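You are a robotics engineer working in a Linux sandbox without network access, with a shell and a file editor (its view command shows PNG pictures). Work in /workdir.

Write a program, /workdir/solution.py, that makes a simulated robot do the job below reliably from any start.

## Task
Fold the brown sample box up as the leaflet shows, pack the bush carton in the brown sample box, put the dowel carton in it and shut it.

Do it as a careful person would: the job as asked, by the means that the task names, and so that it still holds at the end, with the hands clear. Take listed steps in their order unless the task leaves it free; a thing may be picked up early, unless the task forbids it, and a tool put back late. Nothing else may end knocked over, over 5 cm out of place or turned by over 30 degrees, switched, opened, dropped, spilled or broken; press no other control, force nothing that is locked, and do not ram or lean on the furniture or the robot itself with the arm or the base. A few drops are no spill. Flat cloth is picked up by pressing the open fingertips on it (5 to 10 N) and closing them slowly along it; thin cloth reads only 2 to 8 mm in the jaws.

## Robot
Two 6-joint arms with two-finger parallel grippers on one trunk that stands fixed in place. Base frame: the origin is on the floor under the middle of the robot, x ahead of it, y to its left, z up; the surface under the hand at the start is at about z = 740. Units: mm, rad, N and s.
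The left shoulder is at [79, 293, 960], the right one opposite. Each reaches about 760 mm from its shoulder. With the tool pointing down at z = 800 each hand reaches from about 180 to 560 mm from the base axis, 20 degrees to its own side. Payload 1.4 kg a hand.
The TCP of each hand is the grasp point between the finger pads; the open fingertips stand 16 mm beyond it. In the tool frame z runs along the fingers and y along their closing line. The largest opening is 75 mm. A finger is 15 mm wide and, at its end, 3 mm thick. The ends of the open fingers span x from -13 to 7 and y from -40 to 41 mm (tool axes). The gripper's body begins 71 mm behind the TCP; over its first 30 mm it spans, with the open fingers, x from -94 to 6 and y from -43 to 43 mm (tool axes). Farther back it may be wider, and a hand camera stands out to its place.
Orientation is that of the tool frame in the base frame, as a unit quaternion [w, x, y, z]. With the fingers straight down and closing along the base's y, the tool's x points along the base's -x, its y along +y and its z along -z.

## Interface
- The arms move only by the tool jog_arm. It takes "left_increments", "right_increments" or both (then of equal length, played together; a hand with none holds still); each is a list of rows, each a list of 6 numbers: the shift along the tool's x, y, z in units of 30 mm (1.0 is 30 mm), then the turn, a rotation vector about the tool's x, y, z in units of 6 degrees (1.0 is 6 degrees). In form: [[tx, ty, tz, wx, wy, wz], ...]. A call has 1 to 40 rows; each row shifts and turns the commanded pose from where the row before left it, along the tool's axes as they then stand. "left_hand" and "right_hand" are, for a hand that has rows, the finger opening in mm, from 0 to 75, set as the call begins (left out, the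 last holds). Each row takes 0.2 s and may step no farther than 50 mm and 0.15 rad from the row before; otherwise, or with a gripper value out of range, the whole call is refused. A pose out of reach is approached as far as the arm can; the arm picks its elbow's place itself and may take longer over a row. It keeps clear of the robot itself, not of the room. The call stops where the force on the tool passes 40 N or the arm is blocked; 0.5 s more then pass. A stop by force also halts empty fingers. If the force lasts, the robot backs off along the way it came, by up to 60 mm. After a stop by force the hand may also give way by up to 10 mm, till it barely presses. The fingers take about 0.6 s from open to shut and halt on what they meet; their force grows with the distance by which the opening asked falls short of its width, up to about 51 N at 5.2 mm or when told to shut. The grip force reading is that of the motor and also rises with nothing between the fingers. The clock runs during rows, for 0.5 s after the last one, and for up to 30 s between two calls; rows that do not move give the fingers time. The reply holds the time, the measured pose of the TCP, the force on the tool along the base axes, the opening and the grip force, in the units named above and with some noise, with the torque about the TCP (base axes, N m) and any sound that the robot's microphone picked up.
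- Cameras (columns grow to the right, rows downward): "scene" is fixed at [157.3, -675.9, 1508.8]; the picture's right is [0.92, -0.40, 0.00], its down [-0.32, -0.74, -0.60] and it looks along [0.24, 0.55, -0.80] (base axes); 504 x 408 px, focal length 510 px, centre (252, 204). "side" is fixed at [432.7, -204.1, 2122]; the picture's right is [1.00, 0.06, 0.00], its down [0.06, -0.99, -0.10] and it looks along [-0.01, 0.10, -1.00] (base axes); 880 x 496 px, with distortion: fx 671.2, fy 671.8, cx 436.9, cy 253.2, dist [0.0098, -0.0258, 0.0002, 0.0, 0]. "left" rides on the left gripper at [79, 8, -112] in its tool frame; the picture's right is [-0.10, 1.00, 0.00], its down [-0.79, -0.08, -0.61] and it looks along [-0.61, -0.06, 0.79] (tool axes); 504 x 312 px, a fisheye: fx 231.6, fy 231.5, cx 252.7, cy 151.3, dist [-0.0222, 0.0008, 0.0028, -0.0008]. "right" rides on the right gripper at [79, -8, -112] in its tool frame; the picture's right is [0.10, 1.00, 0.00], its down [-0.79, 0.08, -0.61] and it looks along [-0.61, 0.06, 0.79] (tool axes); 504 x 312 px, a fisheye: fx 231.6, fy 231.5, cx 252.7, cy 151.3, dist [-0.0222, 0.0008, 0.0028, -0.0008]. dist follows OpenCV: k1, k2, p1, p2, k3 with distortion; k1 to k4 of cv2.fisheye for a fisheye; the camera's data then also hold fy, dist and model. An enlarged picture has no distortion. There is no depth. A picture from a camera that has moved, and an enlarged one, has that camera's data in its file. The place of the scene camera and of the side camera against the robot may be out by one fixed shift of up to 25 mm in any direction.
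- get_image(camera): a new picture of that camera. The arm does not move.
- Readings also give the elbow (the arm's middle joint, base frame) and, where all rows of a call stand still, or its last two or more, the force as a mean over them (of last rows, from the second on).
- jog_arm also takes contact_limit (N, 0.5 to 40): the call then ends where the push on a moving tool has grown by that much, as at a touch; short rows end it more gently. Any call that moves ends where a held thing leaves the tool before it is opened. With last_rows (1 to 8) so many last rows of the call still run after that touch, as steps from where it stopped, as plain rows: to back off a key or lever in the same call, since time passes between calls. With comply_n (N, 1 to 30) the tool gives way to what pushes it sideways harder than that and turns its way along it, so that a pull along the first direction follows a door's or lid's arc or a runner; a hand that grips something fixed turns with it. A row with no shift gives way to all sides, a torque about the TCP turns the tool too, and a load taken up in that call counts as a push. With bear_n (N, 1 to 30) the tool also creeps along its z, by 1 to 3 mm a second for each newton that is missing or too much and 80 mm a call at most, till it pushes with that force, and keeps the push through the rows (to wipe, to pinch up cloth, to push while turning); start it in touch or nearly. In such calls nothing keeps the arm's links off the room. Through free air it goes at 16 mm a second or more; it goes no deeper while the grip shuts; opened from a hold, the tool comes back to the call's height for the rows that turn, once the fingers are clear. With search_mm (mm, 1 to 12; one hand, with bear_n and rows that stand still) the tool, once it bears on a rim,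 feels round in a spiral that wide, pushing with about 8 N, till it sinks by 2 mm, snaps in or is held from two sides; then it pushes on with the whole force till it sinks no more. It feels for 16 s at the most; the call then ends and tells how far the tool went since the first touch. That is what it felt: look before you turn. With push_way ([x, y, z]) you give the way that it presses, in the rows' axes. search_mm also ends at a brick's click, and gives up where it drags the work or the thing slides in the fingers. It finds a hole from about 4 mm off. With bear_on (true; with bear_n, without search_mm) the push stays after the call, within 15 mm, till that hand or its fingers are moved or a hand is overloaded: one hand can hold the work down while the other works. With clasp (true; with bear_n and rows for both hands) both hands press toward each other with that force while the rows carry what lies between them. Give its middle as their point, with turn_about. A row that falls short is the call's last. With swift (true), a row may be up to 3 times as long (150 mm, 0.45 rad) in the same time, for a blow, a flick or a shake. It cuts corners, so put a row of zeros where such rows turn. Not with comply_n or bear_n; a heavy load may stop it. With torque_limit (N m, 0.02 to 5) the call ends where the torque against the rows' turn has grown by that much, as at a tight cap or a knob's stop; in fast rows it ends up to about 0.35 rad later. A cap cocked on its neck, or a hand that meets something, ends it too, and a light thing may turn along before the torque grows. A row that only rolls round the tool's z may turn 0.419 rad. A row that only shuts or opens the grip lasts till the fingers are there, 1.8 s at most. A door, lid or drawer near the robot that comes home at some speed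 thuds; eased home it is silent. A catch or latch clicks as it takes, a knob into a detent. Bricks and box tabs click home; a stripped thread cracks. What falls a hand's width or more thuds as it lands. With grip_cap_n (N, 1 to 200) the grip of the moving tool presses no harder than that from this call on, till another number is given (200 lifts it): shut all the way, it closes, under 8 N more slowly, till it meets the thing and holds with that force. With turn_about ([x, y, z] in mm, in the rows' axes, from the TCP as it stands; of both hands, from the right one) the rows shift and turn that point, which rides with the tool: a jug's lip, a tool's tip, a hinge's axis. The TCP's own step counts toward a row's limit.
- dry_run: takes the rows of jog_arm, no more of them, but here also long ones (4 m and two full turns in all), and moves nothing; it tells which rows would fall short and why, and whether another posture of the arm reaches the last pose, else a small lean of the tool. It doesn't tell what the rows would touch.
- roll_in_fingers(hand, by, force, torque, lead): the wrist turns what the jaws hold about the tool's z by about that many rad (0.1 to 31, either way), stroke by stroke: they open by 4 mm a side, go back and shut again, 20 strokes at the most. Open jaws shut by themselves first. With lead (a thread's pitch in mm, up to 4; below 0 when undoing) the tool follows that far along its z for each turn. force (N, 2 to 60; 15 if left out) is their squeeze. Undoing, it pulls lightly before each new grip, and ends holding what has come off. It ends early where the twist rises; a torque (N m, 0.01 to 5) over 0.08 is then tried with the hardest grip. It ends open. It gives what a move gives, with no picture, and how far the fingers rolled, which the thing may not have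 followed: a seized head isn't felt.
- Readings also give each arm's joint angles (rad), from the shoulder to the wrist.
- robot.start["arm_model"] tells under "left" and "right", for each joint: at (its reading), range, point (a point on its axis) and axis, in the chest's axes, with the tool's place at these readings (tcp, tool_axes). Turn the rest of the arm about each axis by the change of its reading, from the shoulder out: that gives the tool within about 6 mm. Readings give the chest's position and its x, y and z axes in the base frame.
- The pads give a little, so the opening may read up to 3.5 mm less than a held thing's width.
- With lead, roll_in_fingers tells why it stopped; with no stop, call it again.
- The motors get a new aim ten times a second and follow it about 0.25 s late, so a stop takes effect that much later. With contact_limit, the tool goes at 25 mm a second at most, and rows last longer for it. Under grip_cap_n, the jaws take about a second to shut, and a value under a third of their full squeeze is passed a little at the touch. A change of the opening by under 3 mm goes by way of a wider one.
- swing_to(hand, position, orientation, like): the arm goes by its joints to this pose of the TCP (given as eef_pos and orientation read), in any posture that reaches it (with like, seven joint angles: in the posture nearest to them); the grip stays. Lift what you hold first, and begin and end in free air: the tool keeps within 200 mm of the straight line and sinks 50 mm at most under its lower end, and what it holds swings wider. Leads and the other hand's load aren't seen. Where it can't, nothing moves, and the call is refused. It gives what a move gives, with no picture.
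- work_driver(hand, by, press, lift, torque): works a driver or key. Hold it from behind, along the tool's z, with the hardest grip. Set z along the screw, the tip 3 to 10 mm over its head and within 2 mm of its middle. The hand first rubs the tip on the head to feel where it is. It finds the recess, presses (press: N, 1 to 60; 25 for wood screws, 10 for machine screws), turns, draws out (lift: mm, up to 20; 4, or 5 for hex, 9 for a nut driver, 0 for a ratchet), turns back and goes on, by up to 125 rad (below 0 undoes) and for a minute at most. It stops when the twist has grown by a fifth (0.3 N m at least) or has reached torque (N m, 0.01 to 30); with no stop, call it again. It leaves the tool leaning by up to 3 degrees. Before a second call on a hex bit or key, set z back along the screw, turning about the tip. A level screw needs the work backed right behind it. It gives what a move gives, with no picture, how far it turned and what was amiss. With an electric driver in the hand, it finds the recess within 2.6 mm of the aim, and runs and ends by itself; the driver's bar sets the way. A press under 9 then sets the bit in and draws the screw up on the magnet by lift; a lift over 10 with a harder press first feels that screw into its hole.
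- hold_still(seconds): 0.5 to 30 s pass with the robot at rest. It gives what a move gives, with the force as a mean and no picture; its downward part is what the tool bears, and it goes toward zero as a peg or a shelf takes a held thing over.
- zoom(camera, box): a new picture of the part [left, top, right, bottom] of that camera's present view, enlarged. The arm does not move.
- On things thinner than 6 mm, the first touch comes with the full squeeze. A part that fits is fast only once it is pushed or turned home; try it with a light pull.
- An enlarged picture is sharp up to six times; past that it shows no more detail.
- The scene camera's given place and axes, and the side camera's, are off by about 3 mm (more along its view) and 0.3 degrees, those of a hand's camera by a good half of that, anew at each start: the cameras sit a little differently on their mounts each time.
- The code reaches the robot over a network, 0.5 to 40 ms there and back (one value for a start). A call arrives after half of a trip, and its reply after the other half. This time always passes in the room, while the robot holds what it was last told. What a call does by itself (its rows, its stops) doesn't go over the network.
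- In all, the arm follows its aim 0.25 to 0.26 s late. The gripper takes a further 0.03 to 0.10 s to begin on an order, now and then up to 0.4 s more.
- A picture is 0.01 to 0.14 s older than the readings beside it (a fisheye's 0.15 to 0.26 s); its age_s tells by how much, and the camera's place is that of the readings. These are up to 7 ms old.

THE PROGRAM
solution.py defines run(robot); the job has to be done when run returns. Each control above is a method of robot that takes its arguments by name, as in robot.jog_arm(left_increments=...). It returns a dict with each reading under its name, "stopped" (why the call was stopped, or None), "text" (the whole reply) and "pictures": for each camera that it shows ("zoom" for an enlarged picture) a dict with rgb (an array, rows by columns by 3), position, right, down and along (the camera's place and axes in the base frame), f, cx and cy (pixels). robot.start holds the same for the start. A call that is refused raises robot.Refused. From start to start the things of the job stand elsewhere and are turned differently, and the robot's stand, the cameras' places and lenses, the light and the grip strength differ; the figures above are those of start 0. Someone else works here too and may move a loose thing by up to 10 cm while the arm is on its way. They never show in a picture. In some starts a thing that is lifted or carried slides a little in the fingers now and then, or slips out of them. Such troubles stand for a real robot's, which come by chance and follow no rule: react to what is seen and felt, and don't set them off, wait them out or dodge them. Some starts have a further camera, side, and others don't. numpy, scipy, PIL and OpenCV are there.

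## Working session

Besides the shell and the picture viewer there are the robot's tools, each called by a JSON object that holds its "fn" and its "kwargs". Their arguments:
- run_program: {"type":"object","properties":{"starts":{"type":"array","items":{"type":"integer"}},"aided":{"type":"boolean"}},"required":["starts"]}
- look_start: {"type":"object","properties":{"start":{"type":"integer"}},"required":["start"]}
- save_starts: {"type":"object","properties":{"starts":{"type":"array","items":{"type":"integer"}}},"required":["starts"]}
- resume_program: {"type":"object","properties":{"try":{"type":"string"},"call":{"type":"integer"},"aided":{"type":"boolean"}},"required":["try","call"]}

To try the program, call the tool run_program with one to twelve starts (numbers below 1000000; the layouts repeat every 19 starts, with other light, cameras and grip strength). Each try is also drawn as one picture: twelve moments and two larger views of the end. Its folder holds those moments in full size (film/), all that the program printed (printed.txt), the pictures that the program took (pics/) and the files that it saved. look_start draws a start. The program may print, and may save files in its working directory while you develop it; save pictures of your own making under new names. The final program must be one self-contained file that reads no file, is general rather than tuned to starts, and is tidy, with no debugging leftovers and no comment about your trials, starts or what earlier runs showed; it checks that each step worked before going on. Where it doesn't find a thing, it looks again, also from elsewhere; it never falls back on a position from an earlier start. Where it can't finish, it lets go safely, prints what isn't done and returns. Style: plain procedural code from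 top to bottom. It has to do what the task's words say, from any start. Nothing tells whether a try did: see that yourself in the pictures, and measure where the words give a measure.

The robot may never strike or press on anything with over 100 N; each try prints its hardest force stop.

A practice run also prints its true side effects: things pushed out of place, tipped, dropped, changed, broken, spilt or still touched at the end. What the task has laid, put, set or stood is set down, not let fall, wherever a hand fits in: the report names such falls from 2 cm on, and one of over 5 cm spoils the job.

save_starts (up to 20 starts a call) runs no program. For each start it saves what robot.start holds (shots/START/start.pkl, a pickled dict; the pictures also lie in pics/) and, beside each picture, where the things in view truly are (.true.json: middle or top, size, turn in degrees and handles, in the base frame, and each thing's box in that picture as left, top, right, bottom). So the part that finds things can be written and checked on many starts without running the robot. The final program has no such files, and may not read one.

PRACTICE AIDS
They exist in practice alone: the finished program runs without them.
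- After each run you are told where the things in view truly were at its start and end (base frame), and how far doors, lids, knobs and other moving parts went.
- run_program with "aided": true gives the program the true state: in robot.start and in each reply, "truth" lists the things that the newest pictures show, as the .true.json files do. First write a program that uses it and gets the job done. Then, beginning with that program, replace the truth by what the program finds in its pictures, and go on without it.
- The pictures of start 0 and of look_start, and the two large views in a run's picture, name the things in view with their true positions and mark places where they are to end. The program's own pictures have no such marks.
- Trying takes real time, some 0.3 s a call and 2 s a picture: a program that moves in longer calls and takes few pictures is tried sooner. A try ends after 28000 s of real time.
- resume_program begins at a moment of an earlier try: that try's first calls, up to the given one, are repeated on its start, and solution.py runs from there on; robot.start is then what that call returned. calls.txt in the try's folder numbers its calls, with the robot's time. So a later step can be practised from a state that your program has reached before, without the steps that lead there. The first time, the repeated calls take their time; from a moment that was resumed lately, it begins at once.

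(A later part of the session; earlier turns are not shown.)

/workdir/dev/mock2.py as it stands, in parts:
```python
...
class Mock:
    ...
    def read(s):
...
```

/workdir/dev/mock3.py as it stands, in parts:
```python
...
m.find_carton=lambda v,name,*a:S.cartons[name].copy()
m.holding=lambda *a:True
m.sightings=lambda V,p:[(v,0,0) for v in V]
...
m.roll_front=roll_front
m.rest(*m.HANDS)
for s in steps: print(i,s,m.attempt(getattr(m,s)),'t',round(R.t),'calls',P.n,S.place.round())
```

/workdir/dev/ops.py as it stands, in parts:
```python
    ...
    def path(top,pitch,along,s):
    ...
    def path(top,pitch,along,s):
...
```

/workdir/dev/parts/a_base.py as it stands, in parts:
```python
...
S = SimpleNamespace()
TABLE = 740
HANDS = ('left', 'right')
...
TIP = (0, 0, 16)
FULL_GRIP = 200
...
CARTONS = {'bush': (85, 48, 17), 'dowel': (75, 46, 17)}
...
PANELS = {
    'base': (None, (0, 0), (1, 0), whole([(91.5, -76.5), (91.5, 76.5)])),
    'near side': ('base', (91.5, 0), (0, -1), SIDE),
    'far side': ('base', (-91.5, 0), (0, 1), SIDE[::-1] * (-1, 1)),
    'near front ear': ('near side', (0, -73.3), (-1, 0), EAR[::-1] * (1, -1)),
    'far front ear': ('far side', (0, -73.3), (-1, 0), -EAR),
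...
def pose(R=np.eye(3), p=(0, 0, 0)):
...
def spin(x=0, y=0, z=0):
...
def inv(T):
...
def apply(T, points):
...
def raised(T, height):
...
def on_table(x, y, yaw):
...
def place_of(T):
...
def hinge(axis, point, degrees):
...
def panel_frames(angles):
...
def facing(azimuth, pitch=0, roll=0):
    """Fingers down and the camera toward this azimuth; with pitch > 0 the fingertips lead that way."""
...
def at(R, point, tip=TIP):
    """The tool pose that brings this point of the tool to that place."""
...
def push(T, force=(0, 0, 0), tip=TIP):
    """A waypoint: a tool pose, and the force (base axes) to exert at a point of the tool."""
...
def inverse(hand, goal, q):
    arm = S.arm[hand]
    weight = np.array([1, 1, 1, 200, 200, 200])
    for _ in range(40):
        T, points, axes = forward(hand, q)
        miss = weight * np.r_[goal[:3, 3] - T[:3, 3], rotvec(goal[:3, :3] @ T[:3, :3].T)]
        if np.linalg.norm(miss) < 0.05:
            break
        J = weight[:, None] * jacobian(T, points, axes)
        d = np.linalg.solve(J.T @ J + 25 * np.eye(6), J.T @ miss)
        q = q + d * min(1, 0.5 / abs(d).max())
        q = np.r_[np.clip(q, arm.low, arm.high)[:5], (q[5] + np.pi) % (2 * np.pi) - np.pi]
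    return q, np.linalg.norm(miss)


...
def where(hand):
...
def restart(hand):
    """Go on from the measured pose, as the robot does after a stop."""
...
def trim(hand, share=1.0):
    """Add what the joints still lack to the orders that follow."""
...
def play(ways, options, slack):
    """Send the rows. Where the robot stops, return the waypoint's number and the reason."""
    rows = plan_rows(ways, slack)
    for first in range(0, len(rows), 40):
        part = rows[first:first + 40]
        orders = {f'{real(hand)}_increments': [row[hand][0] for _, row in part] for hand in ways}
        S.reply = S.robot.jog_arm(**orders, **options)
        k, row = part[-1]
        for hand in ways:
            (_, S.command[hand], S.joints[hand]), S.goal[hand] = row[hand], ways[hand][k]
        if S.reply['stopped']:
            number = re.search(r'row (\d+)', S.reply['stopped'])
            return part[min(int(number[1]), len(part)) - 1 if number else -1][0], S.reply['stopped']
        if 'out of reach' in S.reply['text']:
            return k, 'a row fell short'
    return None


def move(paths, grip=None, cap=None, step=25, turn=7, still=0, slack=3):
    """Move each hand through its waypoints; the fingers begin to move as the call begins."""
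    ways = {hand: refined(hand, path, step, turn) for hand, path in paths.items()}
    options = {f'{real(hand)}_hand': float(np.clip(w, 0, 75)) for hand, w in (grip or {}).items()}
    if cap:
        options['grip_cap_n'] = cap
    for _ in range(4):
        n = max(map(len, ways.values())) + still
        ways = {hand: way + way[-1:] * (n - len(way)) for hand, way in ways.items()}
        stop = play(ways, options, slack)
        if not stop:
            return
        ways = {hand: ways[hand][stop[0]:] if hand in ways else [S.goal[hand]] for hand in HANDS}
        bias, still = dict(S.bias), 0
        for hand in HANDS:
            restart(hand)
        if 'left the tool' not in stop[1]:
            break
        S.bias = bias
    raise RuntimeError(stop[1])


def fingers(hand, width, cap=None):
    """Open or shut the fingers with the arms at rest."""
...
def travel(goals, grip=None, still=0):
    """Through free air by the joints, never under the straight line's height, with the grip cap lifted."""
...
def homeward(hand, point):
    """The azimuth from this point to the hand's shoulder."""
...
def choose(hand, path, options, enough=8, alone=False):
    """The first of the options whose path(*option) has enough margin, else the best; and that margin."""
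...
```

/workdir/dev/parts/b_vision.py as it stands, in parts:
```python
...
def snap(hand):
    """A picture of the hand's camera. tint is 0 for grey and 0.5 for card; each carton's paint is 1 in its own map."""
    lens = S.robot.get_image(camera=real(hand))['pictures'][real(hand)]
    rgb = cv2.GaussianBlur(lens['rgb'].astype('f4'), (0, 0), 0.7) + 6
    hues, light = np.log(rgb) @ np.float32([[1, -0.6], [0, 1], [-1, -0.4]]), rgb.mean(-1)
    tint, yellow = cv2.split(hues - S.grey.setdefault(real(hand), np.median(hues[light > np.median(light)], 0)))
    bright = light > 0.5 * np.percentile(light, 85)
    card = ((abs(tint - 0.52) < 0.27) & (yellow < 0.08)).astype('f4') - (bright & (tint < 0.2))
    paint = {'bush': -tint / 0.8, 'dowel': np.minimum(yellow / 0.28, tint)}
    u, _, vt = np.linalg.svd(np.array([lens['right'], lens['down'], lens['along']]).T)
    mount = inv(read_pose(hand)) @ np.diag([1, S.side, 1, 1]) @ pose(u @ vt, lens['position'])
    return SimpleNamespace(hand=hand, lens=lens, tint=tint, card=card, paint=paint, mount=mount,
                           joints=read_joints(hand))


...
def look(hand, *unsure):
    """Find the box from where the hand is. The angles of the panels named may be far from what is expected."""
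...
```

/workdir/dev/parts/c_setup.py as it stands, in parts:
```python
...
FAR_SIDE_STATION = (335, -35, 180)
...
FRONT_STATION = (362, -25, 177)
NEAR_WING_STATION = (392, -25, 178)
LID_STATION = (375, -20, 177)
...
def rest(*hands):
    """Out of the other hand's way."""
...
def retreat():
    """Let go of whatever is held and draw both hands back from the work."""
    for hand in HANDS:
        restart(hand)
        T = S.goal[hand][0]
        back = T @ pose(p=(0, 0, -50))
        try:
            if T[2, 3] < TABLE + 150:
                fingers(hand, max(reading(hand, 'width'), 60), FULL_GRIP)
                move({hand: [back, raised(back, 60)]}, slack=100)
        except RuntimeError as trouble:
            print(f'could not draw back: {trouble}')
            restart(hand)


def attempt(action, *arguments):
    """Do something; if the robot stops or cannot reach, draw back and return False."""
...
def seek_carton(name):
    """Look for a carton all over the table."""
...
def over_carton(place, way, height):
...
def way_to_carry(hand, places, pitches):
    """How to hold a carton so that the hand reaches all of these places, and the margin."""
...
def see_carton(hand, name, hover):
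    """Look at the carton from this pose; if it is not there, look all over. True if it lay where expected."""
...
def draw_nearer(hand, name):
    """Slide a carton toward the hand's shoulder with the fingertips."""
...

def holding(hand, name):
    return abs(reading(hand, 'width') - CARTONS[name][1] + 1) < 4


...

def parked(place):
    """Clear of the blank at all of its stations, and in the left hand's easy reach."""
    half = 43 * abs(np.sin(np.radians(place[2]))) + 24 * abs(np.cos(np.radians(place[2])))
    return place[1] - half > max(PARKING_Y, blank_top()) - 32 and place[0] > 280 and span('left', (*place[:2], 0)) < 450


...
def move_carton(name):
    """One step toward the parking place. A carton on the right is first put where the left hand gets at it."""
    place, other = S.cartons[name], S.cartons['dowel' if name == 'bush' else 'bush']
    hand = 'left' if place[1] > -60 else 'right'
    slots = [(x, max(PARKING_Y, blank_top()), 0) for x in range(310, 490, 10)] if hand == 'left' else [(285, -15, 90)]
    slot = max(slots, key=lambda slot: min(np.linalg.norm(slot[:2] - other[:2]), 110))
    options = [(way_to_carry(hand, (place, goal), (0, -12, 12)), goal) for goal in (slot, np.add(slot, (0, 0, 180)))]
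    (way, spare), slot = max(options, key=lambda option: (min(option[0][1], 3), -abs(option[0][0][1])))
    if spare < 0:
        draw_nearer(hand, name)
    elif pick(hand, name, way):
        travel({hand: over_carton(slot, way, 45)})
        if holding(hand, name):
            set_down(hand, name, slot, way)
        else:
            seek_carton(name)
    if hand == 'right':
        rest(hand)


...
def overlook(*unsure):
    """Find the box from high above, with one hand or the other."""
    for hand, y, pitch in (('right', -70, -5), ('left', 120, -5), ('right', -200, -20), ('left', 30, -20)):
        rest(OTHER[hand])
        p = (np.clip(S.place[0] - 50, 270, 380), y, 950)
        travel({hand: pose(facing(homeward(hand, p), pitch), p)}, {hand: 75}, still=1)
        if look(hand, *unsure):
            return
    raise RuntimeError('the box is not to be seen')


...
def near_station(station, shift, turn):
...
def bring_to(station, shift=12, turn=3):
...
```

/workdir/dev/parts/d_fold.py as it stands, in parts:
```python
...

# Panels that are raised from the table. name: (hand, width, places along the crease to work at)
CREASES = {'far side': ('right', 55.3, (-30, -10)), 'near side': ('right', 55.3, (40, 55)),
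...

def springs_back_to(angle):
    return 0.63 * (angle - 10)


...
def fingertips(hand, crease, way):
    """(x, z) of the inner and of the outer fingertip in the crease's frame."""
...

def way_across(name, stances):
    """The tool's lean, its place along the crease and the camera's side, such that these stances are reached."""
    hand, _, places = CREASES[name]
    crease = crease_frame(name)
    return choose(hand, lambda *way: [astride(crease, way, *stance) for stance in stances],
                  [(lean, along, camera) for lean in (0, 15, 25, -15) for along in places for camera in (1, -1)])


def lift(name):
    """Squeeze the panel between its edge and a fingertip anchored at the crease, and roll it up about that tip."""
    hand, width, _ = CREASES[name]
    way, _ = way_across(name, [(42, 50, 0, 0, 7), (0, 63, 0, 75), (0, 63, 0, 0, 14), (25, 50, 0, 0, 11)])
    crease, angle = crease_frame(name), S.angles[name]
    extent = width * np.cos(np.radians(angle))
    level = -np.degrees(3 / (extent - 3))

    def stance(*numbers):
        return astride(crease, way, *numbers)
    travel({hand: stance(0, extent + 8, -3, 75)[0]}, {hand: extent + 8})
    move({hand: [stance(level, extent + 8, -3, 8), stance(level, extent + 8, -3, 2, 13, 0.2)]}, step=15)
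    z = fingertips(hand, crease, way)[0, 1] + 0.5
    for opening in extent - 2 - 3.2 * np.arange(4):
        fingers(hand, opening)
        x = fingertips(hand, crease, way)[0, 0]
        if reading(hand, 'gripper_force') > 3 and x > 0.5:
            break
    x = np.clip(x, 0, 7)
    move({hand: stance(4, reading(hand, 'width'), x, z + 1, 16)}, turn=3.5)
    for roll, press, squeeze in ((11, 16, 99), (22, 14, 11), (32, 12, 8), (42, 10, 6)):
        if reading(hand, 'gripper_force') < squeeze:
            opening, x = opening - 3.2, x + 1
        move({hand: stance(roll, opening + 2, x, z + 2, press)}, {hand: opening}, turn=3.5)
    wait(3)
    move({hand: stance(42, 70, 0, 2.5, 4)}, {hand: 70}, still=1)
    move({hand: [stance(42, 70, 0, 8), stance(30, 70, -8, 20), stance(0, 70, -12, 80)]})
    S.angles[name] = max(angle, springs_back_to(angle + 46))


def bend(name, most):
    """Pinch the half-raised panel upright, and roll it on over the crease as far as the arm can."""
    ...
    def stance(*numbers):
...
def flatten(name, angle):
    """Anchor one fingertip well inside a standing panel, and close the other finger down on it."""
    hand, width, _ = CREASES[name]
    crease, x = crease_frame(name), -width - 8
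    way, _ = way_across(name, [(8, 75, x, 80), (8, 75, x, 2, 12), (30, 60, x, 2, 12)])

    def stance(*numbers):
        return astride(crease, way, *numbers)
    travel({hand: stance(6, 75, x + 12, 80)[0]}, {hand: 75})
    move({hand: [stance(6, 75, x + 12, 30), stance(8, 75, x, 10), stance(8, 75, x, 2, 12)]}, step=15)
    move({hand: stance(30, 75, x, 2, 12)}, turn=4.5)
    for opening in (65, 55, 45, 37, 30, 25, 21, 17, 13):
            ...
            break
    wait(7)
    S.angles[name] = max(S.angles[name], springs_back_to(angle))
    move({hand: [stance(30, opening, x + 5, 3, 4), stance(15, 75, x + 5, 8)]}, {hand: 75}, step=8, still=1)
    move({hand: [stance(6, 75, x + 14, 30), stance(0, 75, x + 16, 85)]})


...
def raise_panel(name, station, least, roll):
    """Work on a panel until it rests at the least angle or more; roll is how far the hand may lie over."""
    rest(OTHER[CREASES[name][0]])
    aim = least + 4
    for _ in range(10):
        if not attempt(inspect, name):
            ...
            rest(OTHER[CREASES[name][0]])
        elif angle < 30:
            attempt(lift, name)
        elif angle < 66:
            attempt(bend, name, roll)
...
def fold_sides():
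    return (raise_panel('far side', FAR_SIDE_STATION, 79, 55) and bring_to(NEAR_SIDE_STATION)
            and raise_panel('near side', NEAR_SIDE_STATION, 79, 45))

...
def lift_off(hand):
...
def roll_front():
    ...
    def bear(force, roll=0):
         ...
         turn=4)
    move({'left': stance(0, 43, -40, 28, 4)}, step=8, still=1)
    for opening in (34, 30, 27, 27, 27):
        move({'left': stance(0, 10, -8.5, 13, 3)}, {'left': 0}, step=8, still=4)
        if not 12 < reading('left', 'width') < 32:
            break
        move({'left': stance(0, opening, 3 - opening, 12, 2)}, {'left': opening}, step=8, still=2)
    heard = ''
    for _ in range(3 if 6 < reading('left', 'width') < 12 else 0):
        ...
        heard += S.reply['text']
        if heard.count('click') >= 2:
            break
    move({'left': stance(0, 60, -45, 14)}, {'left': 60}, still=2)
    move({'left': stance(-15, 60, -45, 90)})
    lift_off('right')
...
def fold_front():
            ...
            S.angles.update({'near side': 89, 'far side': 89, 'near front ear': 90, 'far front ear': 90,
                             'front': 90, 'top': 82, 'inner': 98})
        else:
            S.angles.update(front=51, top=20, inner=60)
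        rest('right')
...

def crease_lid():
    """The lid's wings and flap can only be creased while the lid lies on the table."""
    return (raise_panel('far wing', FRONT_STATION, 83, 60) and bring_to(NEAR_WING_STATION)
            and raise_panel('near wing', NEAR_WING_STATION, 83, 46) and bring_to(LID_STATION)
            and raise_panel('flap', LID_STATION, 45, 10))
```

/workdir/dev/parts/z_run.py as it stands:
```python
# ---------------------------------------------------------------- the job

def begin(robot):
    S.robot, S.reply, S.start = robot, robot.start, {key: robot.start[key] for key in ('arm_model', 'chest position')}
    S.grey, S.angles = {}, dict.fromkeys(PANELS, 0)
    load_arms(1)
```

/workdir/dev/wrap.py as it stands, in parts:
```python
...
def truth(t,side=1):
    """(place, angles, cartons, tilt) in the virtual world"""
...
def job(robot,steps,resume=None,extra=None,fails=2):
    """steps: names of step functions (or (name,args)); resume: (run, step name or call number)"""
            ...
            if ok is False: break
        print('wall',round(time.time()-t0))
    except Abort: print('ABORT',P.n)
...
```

```bash
cd /workdir/dev && python - <<'EOF'
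import re
def sub(f,a,b,n=1):
    s=open(f).read();assert s.count(a)>=1,(f,a);open(f,'w').write(s.replace(a,b) if n==0 else s.replace(a,b,n))
A,Bv,C,D='parts/a_base.py','parts/b_vision.py','parts/c_setup.py','parts/d_fold.py'
sub(A,"""        q = np.r_[np.clip(q, arm.low, arm.high)[:5], (q[5] + np.pi) % (2 * np.pi) - np.pi]
""","""        q[[2, 4]] = np.clip(q, arm.low, arm.high)[[2, 4]]
        q[5] = (q[5] + np.pi) % (2 * np.pi) - np.pi
""")
sub(A,"""def move(paths, grip=None""",'''def take_stop(reason):
    """After a stop both arms go on from where they are. Card that slides in the fingers stops them harmlessly."""
    bias = dict(S.bias)
    for hand in HANDS:
        restart(hand)
    if 'left the tool' not in reason:
        raise RuntimeError(reason)
    S.bias = bias


def move(paths, grip=None''')
sub(A,"""        bias, still = dict(S.bias), 0
        for hand in HANDS:
            restart(hand)
        if 'left the tool' not in stop[1]:
            break
        S.bias = bias
    raise""","""        still = 0
        take_stop(stop[1])
    raise""")
sub(A,"""    if S.reply['stopped']:
        raise RuntimeError(S.reply['stopped'])


def wait""","""    if S.reply['stopped']:
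        goals = dict(S.goal)
        take_stop(S.reply['stopped'])
        move(goals)


def wait""")
sub(Bv,"""    card = ((abs(tint - 0.52) < 0.27) & (yellow < 0.08)).astype('f4') - (bright & (tint < 0.2))
    paint = {'bush': -tint / 0.8, 'dowel': np.minimum(yellow / 0.28, tint)}
""","""    paint = {'bush': -tint / 0.8, 'dowel': np.minimum(yellow / 0.28, tint)}
    card = ((abs(tint - 0.52) < 0.27) & (yellow < 0.08)).astype('f4') - (bright & (abs(tint + 0.05) < 0.25))
""")
# holding
sub(C,"""            if T[2, 3] < TABLE + 150:
                fingers(hand, max(reading(hand, 'width'), 60), FULL_GRIP)
""","""            if T[2, 3] < TABLE + 150:
                if not holding(hand):
                    fingers(hand, max(reading(hand, 'width'), 60), FULL_GRIP)
""")
sub(C,'"""Let go of whatever is held and draw both hands back from the work."""','"""Let go of the box and draw both hands back from the work. A carton stays in the fingers."""')
s=open(C).read()
a=s.index('def holding(hand, name):');b=s.index('def parked(place):')
s=s[:a]+'''def holding(hand):
    """Whether a carton that was taken up is still in the fingers."""
    if S.held[hand] and abs(reading(hand, 'width') - CARTONS[S.held[hand]][1] + 1) > 4:
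        S.held[hand] = None
    return bool(S.held[hand])


def pick(hand, name, way, floor=0):
    """Take the carton up from where it lies. False if it had moved or is not in the fingers."""
    if not see_carton(hand, name, over_carton(S.cartons[name], way, 75)):
        return False
    place, width = S.cartons[name], CARTONS[name][1]
    room = 16 if floor else 30
    move({hand: [over_carton(place, way, 65), over_carton(place, way, 30),
                 push(over_carton(place, way, floor + 2), (0, 0, -2))]}, {hand: width + room}, step=18)
    z = min(apply(where(hand), TIP)[2] - TABLE, floor + 6)
    move({hand: over_carton(place, way, z + 3)}, {hand: width - 9}, step=2, still=3)
    S.held[hand] = name
    if holding(hand):
        move({hand: over_carton(place, way, 85 if floor else 30)}, step=12)
    if not holding(hand):
        move({hand: over_carton(place, way, 85)}, {hand: width + room})
    return holding(hand)


def set_down(hand, name, place, way, floor=0):
    """Lower the held carton until it bears on what is under it, and let go."""
    low = over_carton(place, way, floor + 4)
    move({hand: [raised(low, 10), push(low, (0, 0, -2))]}, step=12)
    if apply(where(hand), TIP)[2] > TABLE + floor + 17:
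        raise RuntimeError(f'the {name} carton does not go down')
    move({hand: raised(low, 1)}, {hand: CARTONS[name][1] + 14}, still=1)
    S.held[hand], S.cartons[name] = None, np.array(place, float)
    move({hand: raised(low, 85)})


'''+s[b:]
s=s.replace("""    if spare < 0:
        draw_nearer(hand, name)
    elif pick(hand, name, way):
        travel({hand: over_carton(slot, way, 45)})
        if holding(hand, name):
""","""    if spare < 0:
        draw_nearer(hand, name)
    elif holding(hand) or pick(hand, name, way):
        travel({hand: over_carton(slot, way, 45)})
        if holding(hand):
""")
s=s.replace("""        travel({hand: pose(facing(homeward(hand, p), pitch), p)}, {hand: 75}, still=1)
        if look""","""        travel({hand: pose(facing(homeward(hand, p), pitch), p)}, None if holding(hand) else {hand: 75}, still=1)
        if look""")
open(C,'w').write(s)
sub('parts/z_run.py',"S.grey, S.angles = {}, dict.fromkeys(PANELS, 0)","S.grey, S.angles, S.held = {}, dict.fromkeys(PANELS, 0), dict.fromkeys(HANDS)")
# folding
s=open(D).read()
a=s.index('# Panels that are raised');b=s.index('def springs_back_to')
s=s[:a]+'''# Panels that are raised from the table. name: (hand, width, places along the crease and sides for the camera)
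CREASES = {'far side': ('right', 55.3, ((-30, 1), (-30, -1), (-10, 1), (-10, -1))),
           'near side': ('right', 55.3, ((40, 1), (40, -1), (55, 1), (55, -1))),
           'inner': ('left', 53.7, ((20, 1), (-20, -1), (0, 1), (0, -1))),
           'far wing': ('right', 47.2, ((-220, 1), (-220, -1))),
           'near wing': ('right', 47.2, ((220, 1), (220, -1))),
           'flap': ('right', 46.7, ((35, 1), (-35, -1)))}


'''+s[b:]
s=s.replace('def way_across(name, stances):','def way_across(name, stances, leans=(0, 15, 25, -15)):')
s=s.replace("[(lean, along, camera) for lean in (0, 15, 25, -15) for along in places for camera in (1, -1)])","[(lean, *place) for lean in leans for place in places])")
s=s.replace('def lift(name):','def lift(name, leans):')
s=s.replace("(0, 63, 0, 0, 14), (25, 50, 0, 0, 11)])","(0, 63, 0, 0, 14), (25, 50, 0, 0, 11)], leans)")
s=s.replace("""        move({hand: stance(roll, opening + 2, x, z + 2, press)}, {hand: opening}, turn=3.5)
    wait(3)
    move({hand: stance(42, 70, 0, 2.5, 4)}, {hand: 70}, still=1)
    move({hand: [stance(42, 70, 0, 8), stance(30, 70, -8, 20), stance(0, 70, -12, 80)]})
""","""        move({hand: stance(roll, opening + 2, x, z + 2, press)}, {hand: opening}, turn=3.5)
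        if reading(hand, 'gripper_force') < 1.5:
            break
    else:
        wait(3)
    move({hand: stance(roll, 70, 0, 2.5, 4)}, {hand: 70}, still=1)
    move({hand: [stance(roll, 70, 0, 8), stance(0.7 * roll, 70, -8, 20), stance(0, 70, -12, 80)]})
""")
s=s.replace("S.angles[name] = max(angle, springs_back_to(angle + 46))","S.angles[name] = max(angle, springs_back_to(angle + roll + 4))")
s=s.replace("""    move({hand: [stance(30, opening, x + 5, 3, 4), stance(15, 75, x + 5, 8)]}, {hand: 75}, step=8, still=1)
    move({hand: [stance(6, 75, x + 14, 30), stance(0, 75, x + 16, 85)]})
""","""    for opening in (opening + 12, opening / 2 + 43, 75):
        move({hand: stance(30, opening, x + 2, 2, 8)}, {hand: opening})
    move({hand: [stance(15, 75, x + 5, 8), stance(6, 75, x + 14, 30), stance(0, 75, x + 16, 85)]}, step=15)
""")
s=s.replace("""    aim = least + 4
    for _ in range(10):""","""    aim, leans = least + 4, (15, -15, 0, 25)
    for _ in range(16):""")
s=s.replace("""        elif angle < 30:
            attempt(lift, name)
""","""        elif angle < 30 or not roll:
            attempt(lift, name, leans)
            leans = leans if S.angles[name] > angle + 8 else leans[1:] + leans[:1]
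""")
s=s.replace("""    move({'left': stance(0, 43, -40, 28, 4)}, step=8, still=1)
    for opening in (34, 30, 27, 27, 27):
        move({'left': stance(0, 10, -8.5, 13, 3)}, {'left': 0}, step=8, still=4)
        if not 12 < reading('left', 'width') < 32:
            break
        move({'left': stance(0, opening, 3 - opening, 12, 2)}, {'left': opening}, step=8, still=2)
""","""    for press in (4, 8, 12, 16):
        move({'left': stance(0, 43, -40, 24, press)}, step=8, still=1)
        if fingertips('left', crease, way)[0, 1] < 43:
            break
    for opening in (33, 30, 27, 27, 27):
        move({'left': stance(0, 10, -8.5, 13, 4)}, {'left': 0}, step=8, still=4)
        if not 12 < reading('left', 'width') < 32:
            break
        move({'left': stance(0, opening, 3 - opening, 12, 4)}, {'left': opening}, step=8, still=2)
""")
s=s.replace("""        if heard.count('click') >= 2:
            break
""","""        if heard.count('click') >= 2:
            move({'left': bear(20)}, still=8)
            break
""")
s=s.replace("S.angles.update(front=51, top=20, inner=60)","S.angles.update(front=50, top=2, inner=48)")
s=s.replace("'front': 90, 'top': 82, 'inner': 98})","'front': 90, 'top': 80, 'inner': 100})")
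a=s.index('def crease_lid():')
s=s[:a]+'''def crease_lid():
    """The lid's wings and flap can only be creased while the lid lies on the table."""
    return (raise_panel('far wing', FRONT_STATION, 86, 60) and bring_to(NEAR_WING_STATION)
            and raise_panel('near wing', NEAR_WING_STATION, 86, 46) and bring_to(LID_STATION, 20, 5)
            and raise_panel('flap', LID_STATION, 45, 0))
'''
s=s.replace("raise_panel('far side', FAR_SIDE_STATION, 79, 55)","raise_panel('far side', FAR_SIDE_STATION, 80, 55)").replace("NEAR_SIDE_STATION, 79, 45)","NEAR_SIDE_STATION, 80, 45)")
open(D,'w').write(s)
open('parts/e_shut.py','w').write('''# ---------------------------------------------------------------- packing and shutting

def poke(y, z, roll, offset, force=(0, 0)):
    """Over the box's middle line, the hand rolled toward the front. The point that lies offset mm toward the front
    from between the fingertips is at (y, z), and exerts the force along y and z."""
    box, tip = on_table(*S.place), (0, offset, 16)
    return push(box @ at(facing(0, 0, roll), (0, y, z), tip), box[:3, :3] @ (0, *force), tip)


def behind_lid(back, lid, lean=45, out=115):
    """Closed fingertips on the lid's outside, so far out from its crease, with the hinges at these angles."""
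    return poke(*apply(panel_frames({'back': back, 'lid': lid})['lid'], (0, 131.7 + out, 0))[1:], -lean, 3)


def on_flap(lid, flap):
    return apply(panel_frames({'back': 90, 'lid': lid, 'flap': flap})['flap'], (0, 274.8 + 27, 0))[1:]


def see_box(*unsure):
    """Look at the folded box from over its front, with the left hand."""
    rest('right')
    travel({'left': poke(-110, 125, 15, 0)[0]}, {'left': 75}, still=1)
    if not look('left', *unsure):
        overlook(*unsure)


def pinch_front():
    def grip(pitch, z):
        return on_table(*S.place) @ at(facing(0, pitch), (0, -73, z))
    (pitch,), _ = choose('left', lambda pitch: [grip(pitch, 30), grip(pitch, 90)], [(-10,), (-20,), (-30,)], alone=True)
    travel({'left': grip(pitch, 90)}, {'left': 45})
    move({'left': grip(pitch, 30)}, step=15)
    fingers('left', 0, 20)
    if not 6 < reading('left', 'width') < 13:
        raise RuntimeError('the front wall is not in the fingers')


def push_back_up():
    """Tip the box by its front wall, slip the other hand under the lid, and push the back wall upright."""
    travel({'right': poke(345, 75, -45, 3)[0]}, {'right': 0})
    pinch_front()
    box, level = on_table(*S.place), S.goal['left'][0]
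    move({'left': box @ hinge((1, 0, 0), (0, -78, 0), 12) @ inv(box) @ level}, turn=3)
    move({'right': [poke(330, 20, -45, 3), poke(250, 20, -45, 3)]}, step=20)
    move({'left': raised(level, -2)}, turn=3)
    move({'right': [behind_lid(back, 0, 45, 125) for back in (25, 35, 45)] + [behind_lid(back, 0) for back in (55, 65, 75)]
          + [behind_lid(85, 0, 40), behind_lid(90, 6, 40)]}, step=15)
    wait(7)
    move({'right': [behind_lid(back, 0) for back in (80, 70, 60, 50, 40)] + [poke(290, 110, -45, 3)]})
    fingers('left', 45, FULL_GRIP)
    move({'left': raised(level, 70)})
    S.angles['back'] = springs_back_to(90)


def raise_back():
    for _ in range(5):
        if not attempt(see_box, 'back'):
            continue
        if S.angles['back'] > 38:
            return True
        if near_station(LID_STATION, 25, 6):
            attempt(push_back_up)
        else:
            bring_to(LID_STATION)
    return False


def slot_in_box(x):
    return place_of(on_table(*S.place) @ pose(spin(z=90), (x, 5, 0)))


def reach_in_box(name):
    """How far the carton reaches toward the box's walls; 1 where it would begin to hinder the wings or the flap."""
    corners = (np.indices((2, 2, 1)).reshape(3, -1).T - (0.5, 0.5, 0)) * CARTONS[name]
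    corners = apply(inv(on_table(*S.place)) @ on_table(*S.cartons[name]), corners)
    return abs((corners[:, :2] - (0, 7)) / (81, 64)).max()


def put_in(name, x):
    """Take a carton up, look at the box once more, and set the carton down in it, x from its middle."""
    if not holding('left'):
        options = [(way_to_carry('left', (S.cartons[name], slot_in_box(x) + (0, 0, turn)), (0, -10, 10)), turn)
                   for turn in (0, 180)]
        (way, spare), turn = max(options, key=lambda option: (min(option[0][1], 3), -abs(option[0][0][1])))
        if spare < 0:
            move_carton(name)
            return False
        S.carry = way, np.array([0, 0, turn])
        if not pick('left', name, way, 3 if reach_in_box(name) < 1.3 else 0):
            return False
    way, turn = S.carry
    move({'left': raised(S.goal['left'][0], TABLE + 100 - S.goal['left'][0][2, 3])})
    travel({'left': over_carton(slot_in_box(x) + turn, way, 84)}, still=1)
    if holding('left') and not look('left'):
        overlook()
        rest('right')
    travel({'left': over_carton(slot_in_box(x) + turn, way, 80)})
    if not holding('left'):
        seek_carton(name)
        return False
    set_down('left', name, slot_in_box(x) + turn, way, 3)
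    return see_carton('left', name, S.goal['left'][0]) and reach_in_box(name) < 1


def pack(name, x):
    for _ in range(8):
        if attempt(put_in, name, x):
            return True
    return False


def pack_bush():
    return pack('bush', -35)


def pack_dowel():
    return pack('dowel', 35)


def swing_lid():
    """The left hand keeps the box from sliding while the right pushes the lid more than half shut."""
    back, lid = S.angles['back'], S.angles['lid']
    travel({'right': poke(300, 130, -45, 3)[0]}, {'right': 0})
    pinch_front()
    move({'right': [behind_lid(a, lid) for a in np.linspace(back - 15, 85, 6)] + [behind_lid(90, max(12, lid), 35)]}, step=15)
    move({'left': poke(-78, 32, 0, 15)}, {'left': 30}, FULL_GRIP, still=1)
    move({'left': [poke(-78, 48, 20, 15), poke(-78, 50, 50, 15)]}, turn=4.5)
    move({'right': [behind_lid(90, a, 40 - a / 4, 100) for a in (25, 40, 55) if a > lid]
          + [behind_lid(90, 55, 26, 100)]}, step=15)
    S.angles.update(back=90, lid=54)


def tuck_lid():
    """A left fingertip folds the flap in behind the front wall, against the right hand standing behind the box;
    the other fingertip then presses the lid down."""
    def fold_flap(lid, flap):
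        p = on_flap(lid, flap)
        y, z = ((76.5, 56.7) - p) / np.linalg.norm((76.5, 56.7) - p)
        force = 0.1 * max(0, flap - start)
        move({'left': poke(*p, 25, 22.5, (force * y + z, force * z - y))}, step=8)
        trim('left', 0.8)
    move({'left': [poke(-150, 60, 50, 15), poke(-140, 170, 25, 22.5)], 'right': behind_lid(90, 55, 45, 85)},
         {'left': 45}, still=1)
    if not look('left', 'lid', 'flap'):
        raise RuntimeError('the box is not where it should be')
    start = S.angles['flap']
    move({'left': poke(*on_flap(55, start) + (-3, 15), 25, 22.5)})
    move({'left': poke(*on_flap(57, start + 7), 25, 22.5, (0, -1.5))}, step=8)
    move({'right': poke(70, 150, -45, 3)})
    travel({'right': poke(97, 90, -18, 0)[0]})
    move({'right': poke(84, 14, -18, 0)}, step=15, still=1)
    trim('right')
    move({'right': [poke(80, 6, -18, 0), poke(80, 1, -18, 0, (0, -14))]}, step=5)
    S.place = place_of(on_table(*S.place) @ pose(p=(0, apply(inv(on_table(*S.place)) @ where('right'), TIP)[1] - 80, 0)))
    for lid, flap in ((58, start + 10), (59, 74), (60, 86)):
        fold_flap(lid, max(flap, start + 10))
    S.angles.update(lid=58, flap=86)
    look('left', 'lid', 'flap')
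    for lid, flap in ((61, 98), (63, 106), (66, 108), (69, 107), (72, 105), (76, 102)):
        fold_flap(lid, flap)
    move({'left': [poke(y, z, roll, -22.5, force) for y, z, roll, force in
                   ((-26, 81, 20, (2, -3)), (-30, 75, 12, (1, -4)), (-34, 68, 5, (0, -5)))]}, step=6, turn=3.5)
    S.bias = {hand: bias * (hand == 'right') for hand, bias in S.bias.items()}
    move({'left': [poke(-38, 62, 0, -22.5, (0, -6)), poke(-40, 58, -5, -22.5, (0, -10))]}, step=6, turn=3.5)
    wait(8)
    lift_off('right')
    S.bias['right'] = np.zeros(6)
    move({'left': [poke(-40, 59, -5, -22.5, (0, -2)), poke(-40, 66, -5, -22.5)]}, step=3)
    move({'left': poke(-40, 130, -5, -22.5)}, step=15)
    S.angles.update(back=90, lid=90, flap=90)


def shut_box():
    for _ in range(5):
        if not attempt(see_box, 'lid', 'back', 'lid'):
            continue
        if min(S.angles['back'], S.angles['lid']) > 82:
            return True
        if near_station(LID_STATION, 45, 10):
            attempt(swing_lid) and attempt(tuck_lid)
        else:
            bring_to(LID_STATION)
    return False
''')
EOF
sed -i 's/^m.holding=lambda \*a:True/m.holding=lambda h:bool(S.held[h])/' mock3.py
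cat >> mock3.py <<'EOF'
EOF
python - <<'EOF'
s=open('/workdir/dev/mock3.py').read()
s=s.replace("m.rest(*m.HANDS)\nfor s","""rd=m.reading
def reading(h,n):
    who=traceback.extract_stack()[-2].name
    return 9 if (n=='width' and who=='pinch_front') else 10 if n=='gripper_force' else rd(h,n)
m.reading=reading
m.rest(*m.HANDS)\nfor s""")
open('/workdir/dev/mock3.py','w').write(s)
EOF
cd /workdir/dev; F="{'near side':89,'far side':89,'near front ear':90,'far front ear':90,'front':90,'top':80,'inner':100,'near back ear':88,'far back ear':88,'near wing':88,'far wing':88,'flap':48}"
for s in 9 15; do python mock3.py $s raise_back,pack_bush,pack_dowel,shut_box "(380,-20,177)" "$F"; done; python mock3.py 2 fold_sides,fold_ears,fold_front,crease_lid "(330,-40,184)"
```

```text
  choose pinch_front l (-10,) 66
9 raise_back True t 36 calls 17 [380. -20. 177.]
19 t38 carton bush l True [310 250   0] 
30 t52 carton bush l True [415 -27 267] 
9 pack_bush True t 51 calls 30 [380. -20. 177.]
32 t56 carton dowel l True [420 250   0] 
43 t70 carton dowel l True [345 -23 267] 
9 pack_dowel True t 70 calls 43 [380. -20. 177.]
  choose pinch_front l (-10,) 66
9 shut_box True t 131 calls 77 [379. -46. 177.]
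  choose pinch_front l (-10,) 66
15 raise_back True t 35 calls 17 [380. -20. 177.]
19 t36 carton bush l True [310 250   0] 
30 t50 carton bush l True [415 -27 267] 
15 pack_bush True t 50 calls 30 [380. -20. 177.]
32 t55 carton dowel l True [420 250   0] 
43 t69 carton dowel l True [345 -23 267] 
15 pack_dowel True t 69 calls 43 [380. -20. 177.]
  choose pinch_front l (-10,) 66
15 shut_box True t 130 calls 77 [379. -46. 177.]
  choose way_across r (0, -30, 1) 10
  choose way_across r (15, -30, -1) 63
  choose way_across r (0, -30, 1) 10
  choose way_across r (15, -30, -1) 63
  choose way_across r (0, -30, 1) 10
  choose way_across r (-15, -30, -1) 14
  choose way_across r (0, -30, -1) 91
  choose carry r ('far side', (15, -25, -1)) 25
  choose carry l ('far side', (30, 25, 1)) 17
  choose way_across r (0, 40, 1) 23
  choose way_across r (15, 40, 1) 11
  choose way_across r (0, 40, 1) 23
  choose way_across r (15, 40, 1) 11
  choose way_across r (0, 40, 1) 23
  choose way_across r (15, 40, 1) 22
  choose way_across r (0, 40, 1) 23
  choose way_across r (0, 40, 1) 27
  choose way_across r (0, 40, 1) 23
2 fold_sides True t 182 calls 98 [392. -25. 175.]
  choose carry r ('near side', (0, -25, 1)) 25
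  choose carry l ('near side', (0, -25, -1)) 20
  choose fold l (32, -35) 30
  choose fold_ear r (-1, 0) 11
  choose fold l (32, -35) 30
  choose fold_ear r (1, 10) 25
  choose way_across l (0, 20, 1) 48
  choose way_across l (15, 0, 1) 27
  choose way_across l (0, 20, 1) 48
  choose way_across l (15, 0, 1) 27
  choose way_across l (0, 20, 1) 48
  choose fold r (22, 35) 9
  choose fold_ear l (-1, 0) 37
  choose fold r (22, 35) 9
  choose fold_ear l (1, 20) 32
2 fold_ears True t 370 calls 185 [362. -25. 177.]
2 fold_front True t 407 calls 200 [362. -25. 177.]
  choose way_across r (0, -220, 1) 75
  choose way_across r (15, -220, 1) 46
  choose way_across r (0, -220, 1) 75
  choose way_across r (15, -220, 1) 46
  choose way_across r (0, -220, 1) 75
  choose way_across r (-15, -220, -1) 1
  choose way_across r (0, -220, 1) 72
  choose way_across r (0, -220, 1) 70
  choose way_across r (0, -220, 1) 72
  choose carry r ('near side', (0, -25, 1)) 36
  choose carry l ('near side', (0, -25, -1)) 32
  choose way_across r (0, 220, 1) 18
  choose way_across r (15, 220, -1) 12
  choose way_across r (0, 220, 1) 18
  choose way_across r (15, 220, -1) 12
  choose way_across r (0, 220, 1) 18
  choose way_across r (0, 220, 1) 10
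  choose way_across r (0, 220, 1) 18
  choose way_across r (0, 220, 1) 68
  choose way_across r (0, 220, 1) 18
  choose way_across r (0, -35, -1) 47
  choose way_across r (-15, -35, -1) 47
  choose way_across r (0, -35, -1) 47
  choose way_across r (-15, -35, -1) 47
  choose way_across r (0, -35, -1) 47
  choose way_across r (-15, -35, -1) 47
  choose way_across r (0, -35, -1) 47
2 crease_lid True t 677 calls 346 [392. -25. 178.]
```

```bash
cd /workdir; cat > solution.py <<'EOF'
import sys; sys.path.insert(0,'/workdir/dev')
import wrap
def run(robot): wrap.job(robot,['find_blank','park_cartons','lay_out_blank','fold_sides','fold_ears','fold_front','crease_lid','raise_back','pack_bush','pack_dowel','shut_box'],fails=5)
EOF
python - <<'EOF'
s=open('/workdir/dev/wrap.py').read()
s=s.replace("""        print('wall',round(time.time()-t0))""","""        print('wall',round(time.time()-t0),' '.join(f'{k}:{v:.0f}' for k,v in truth(P.truth,S.side)[1].items()))""")
open('/workdir/dev/wrap.py','w').write(s)
EOF
```

```text
(no output)
```

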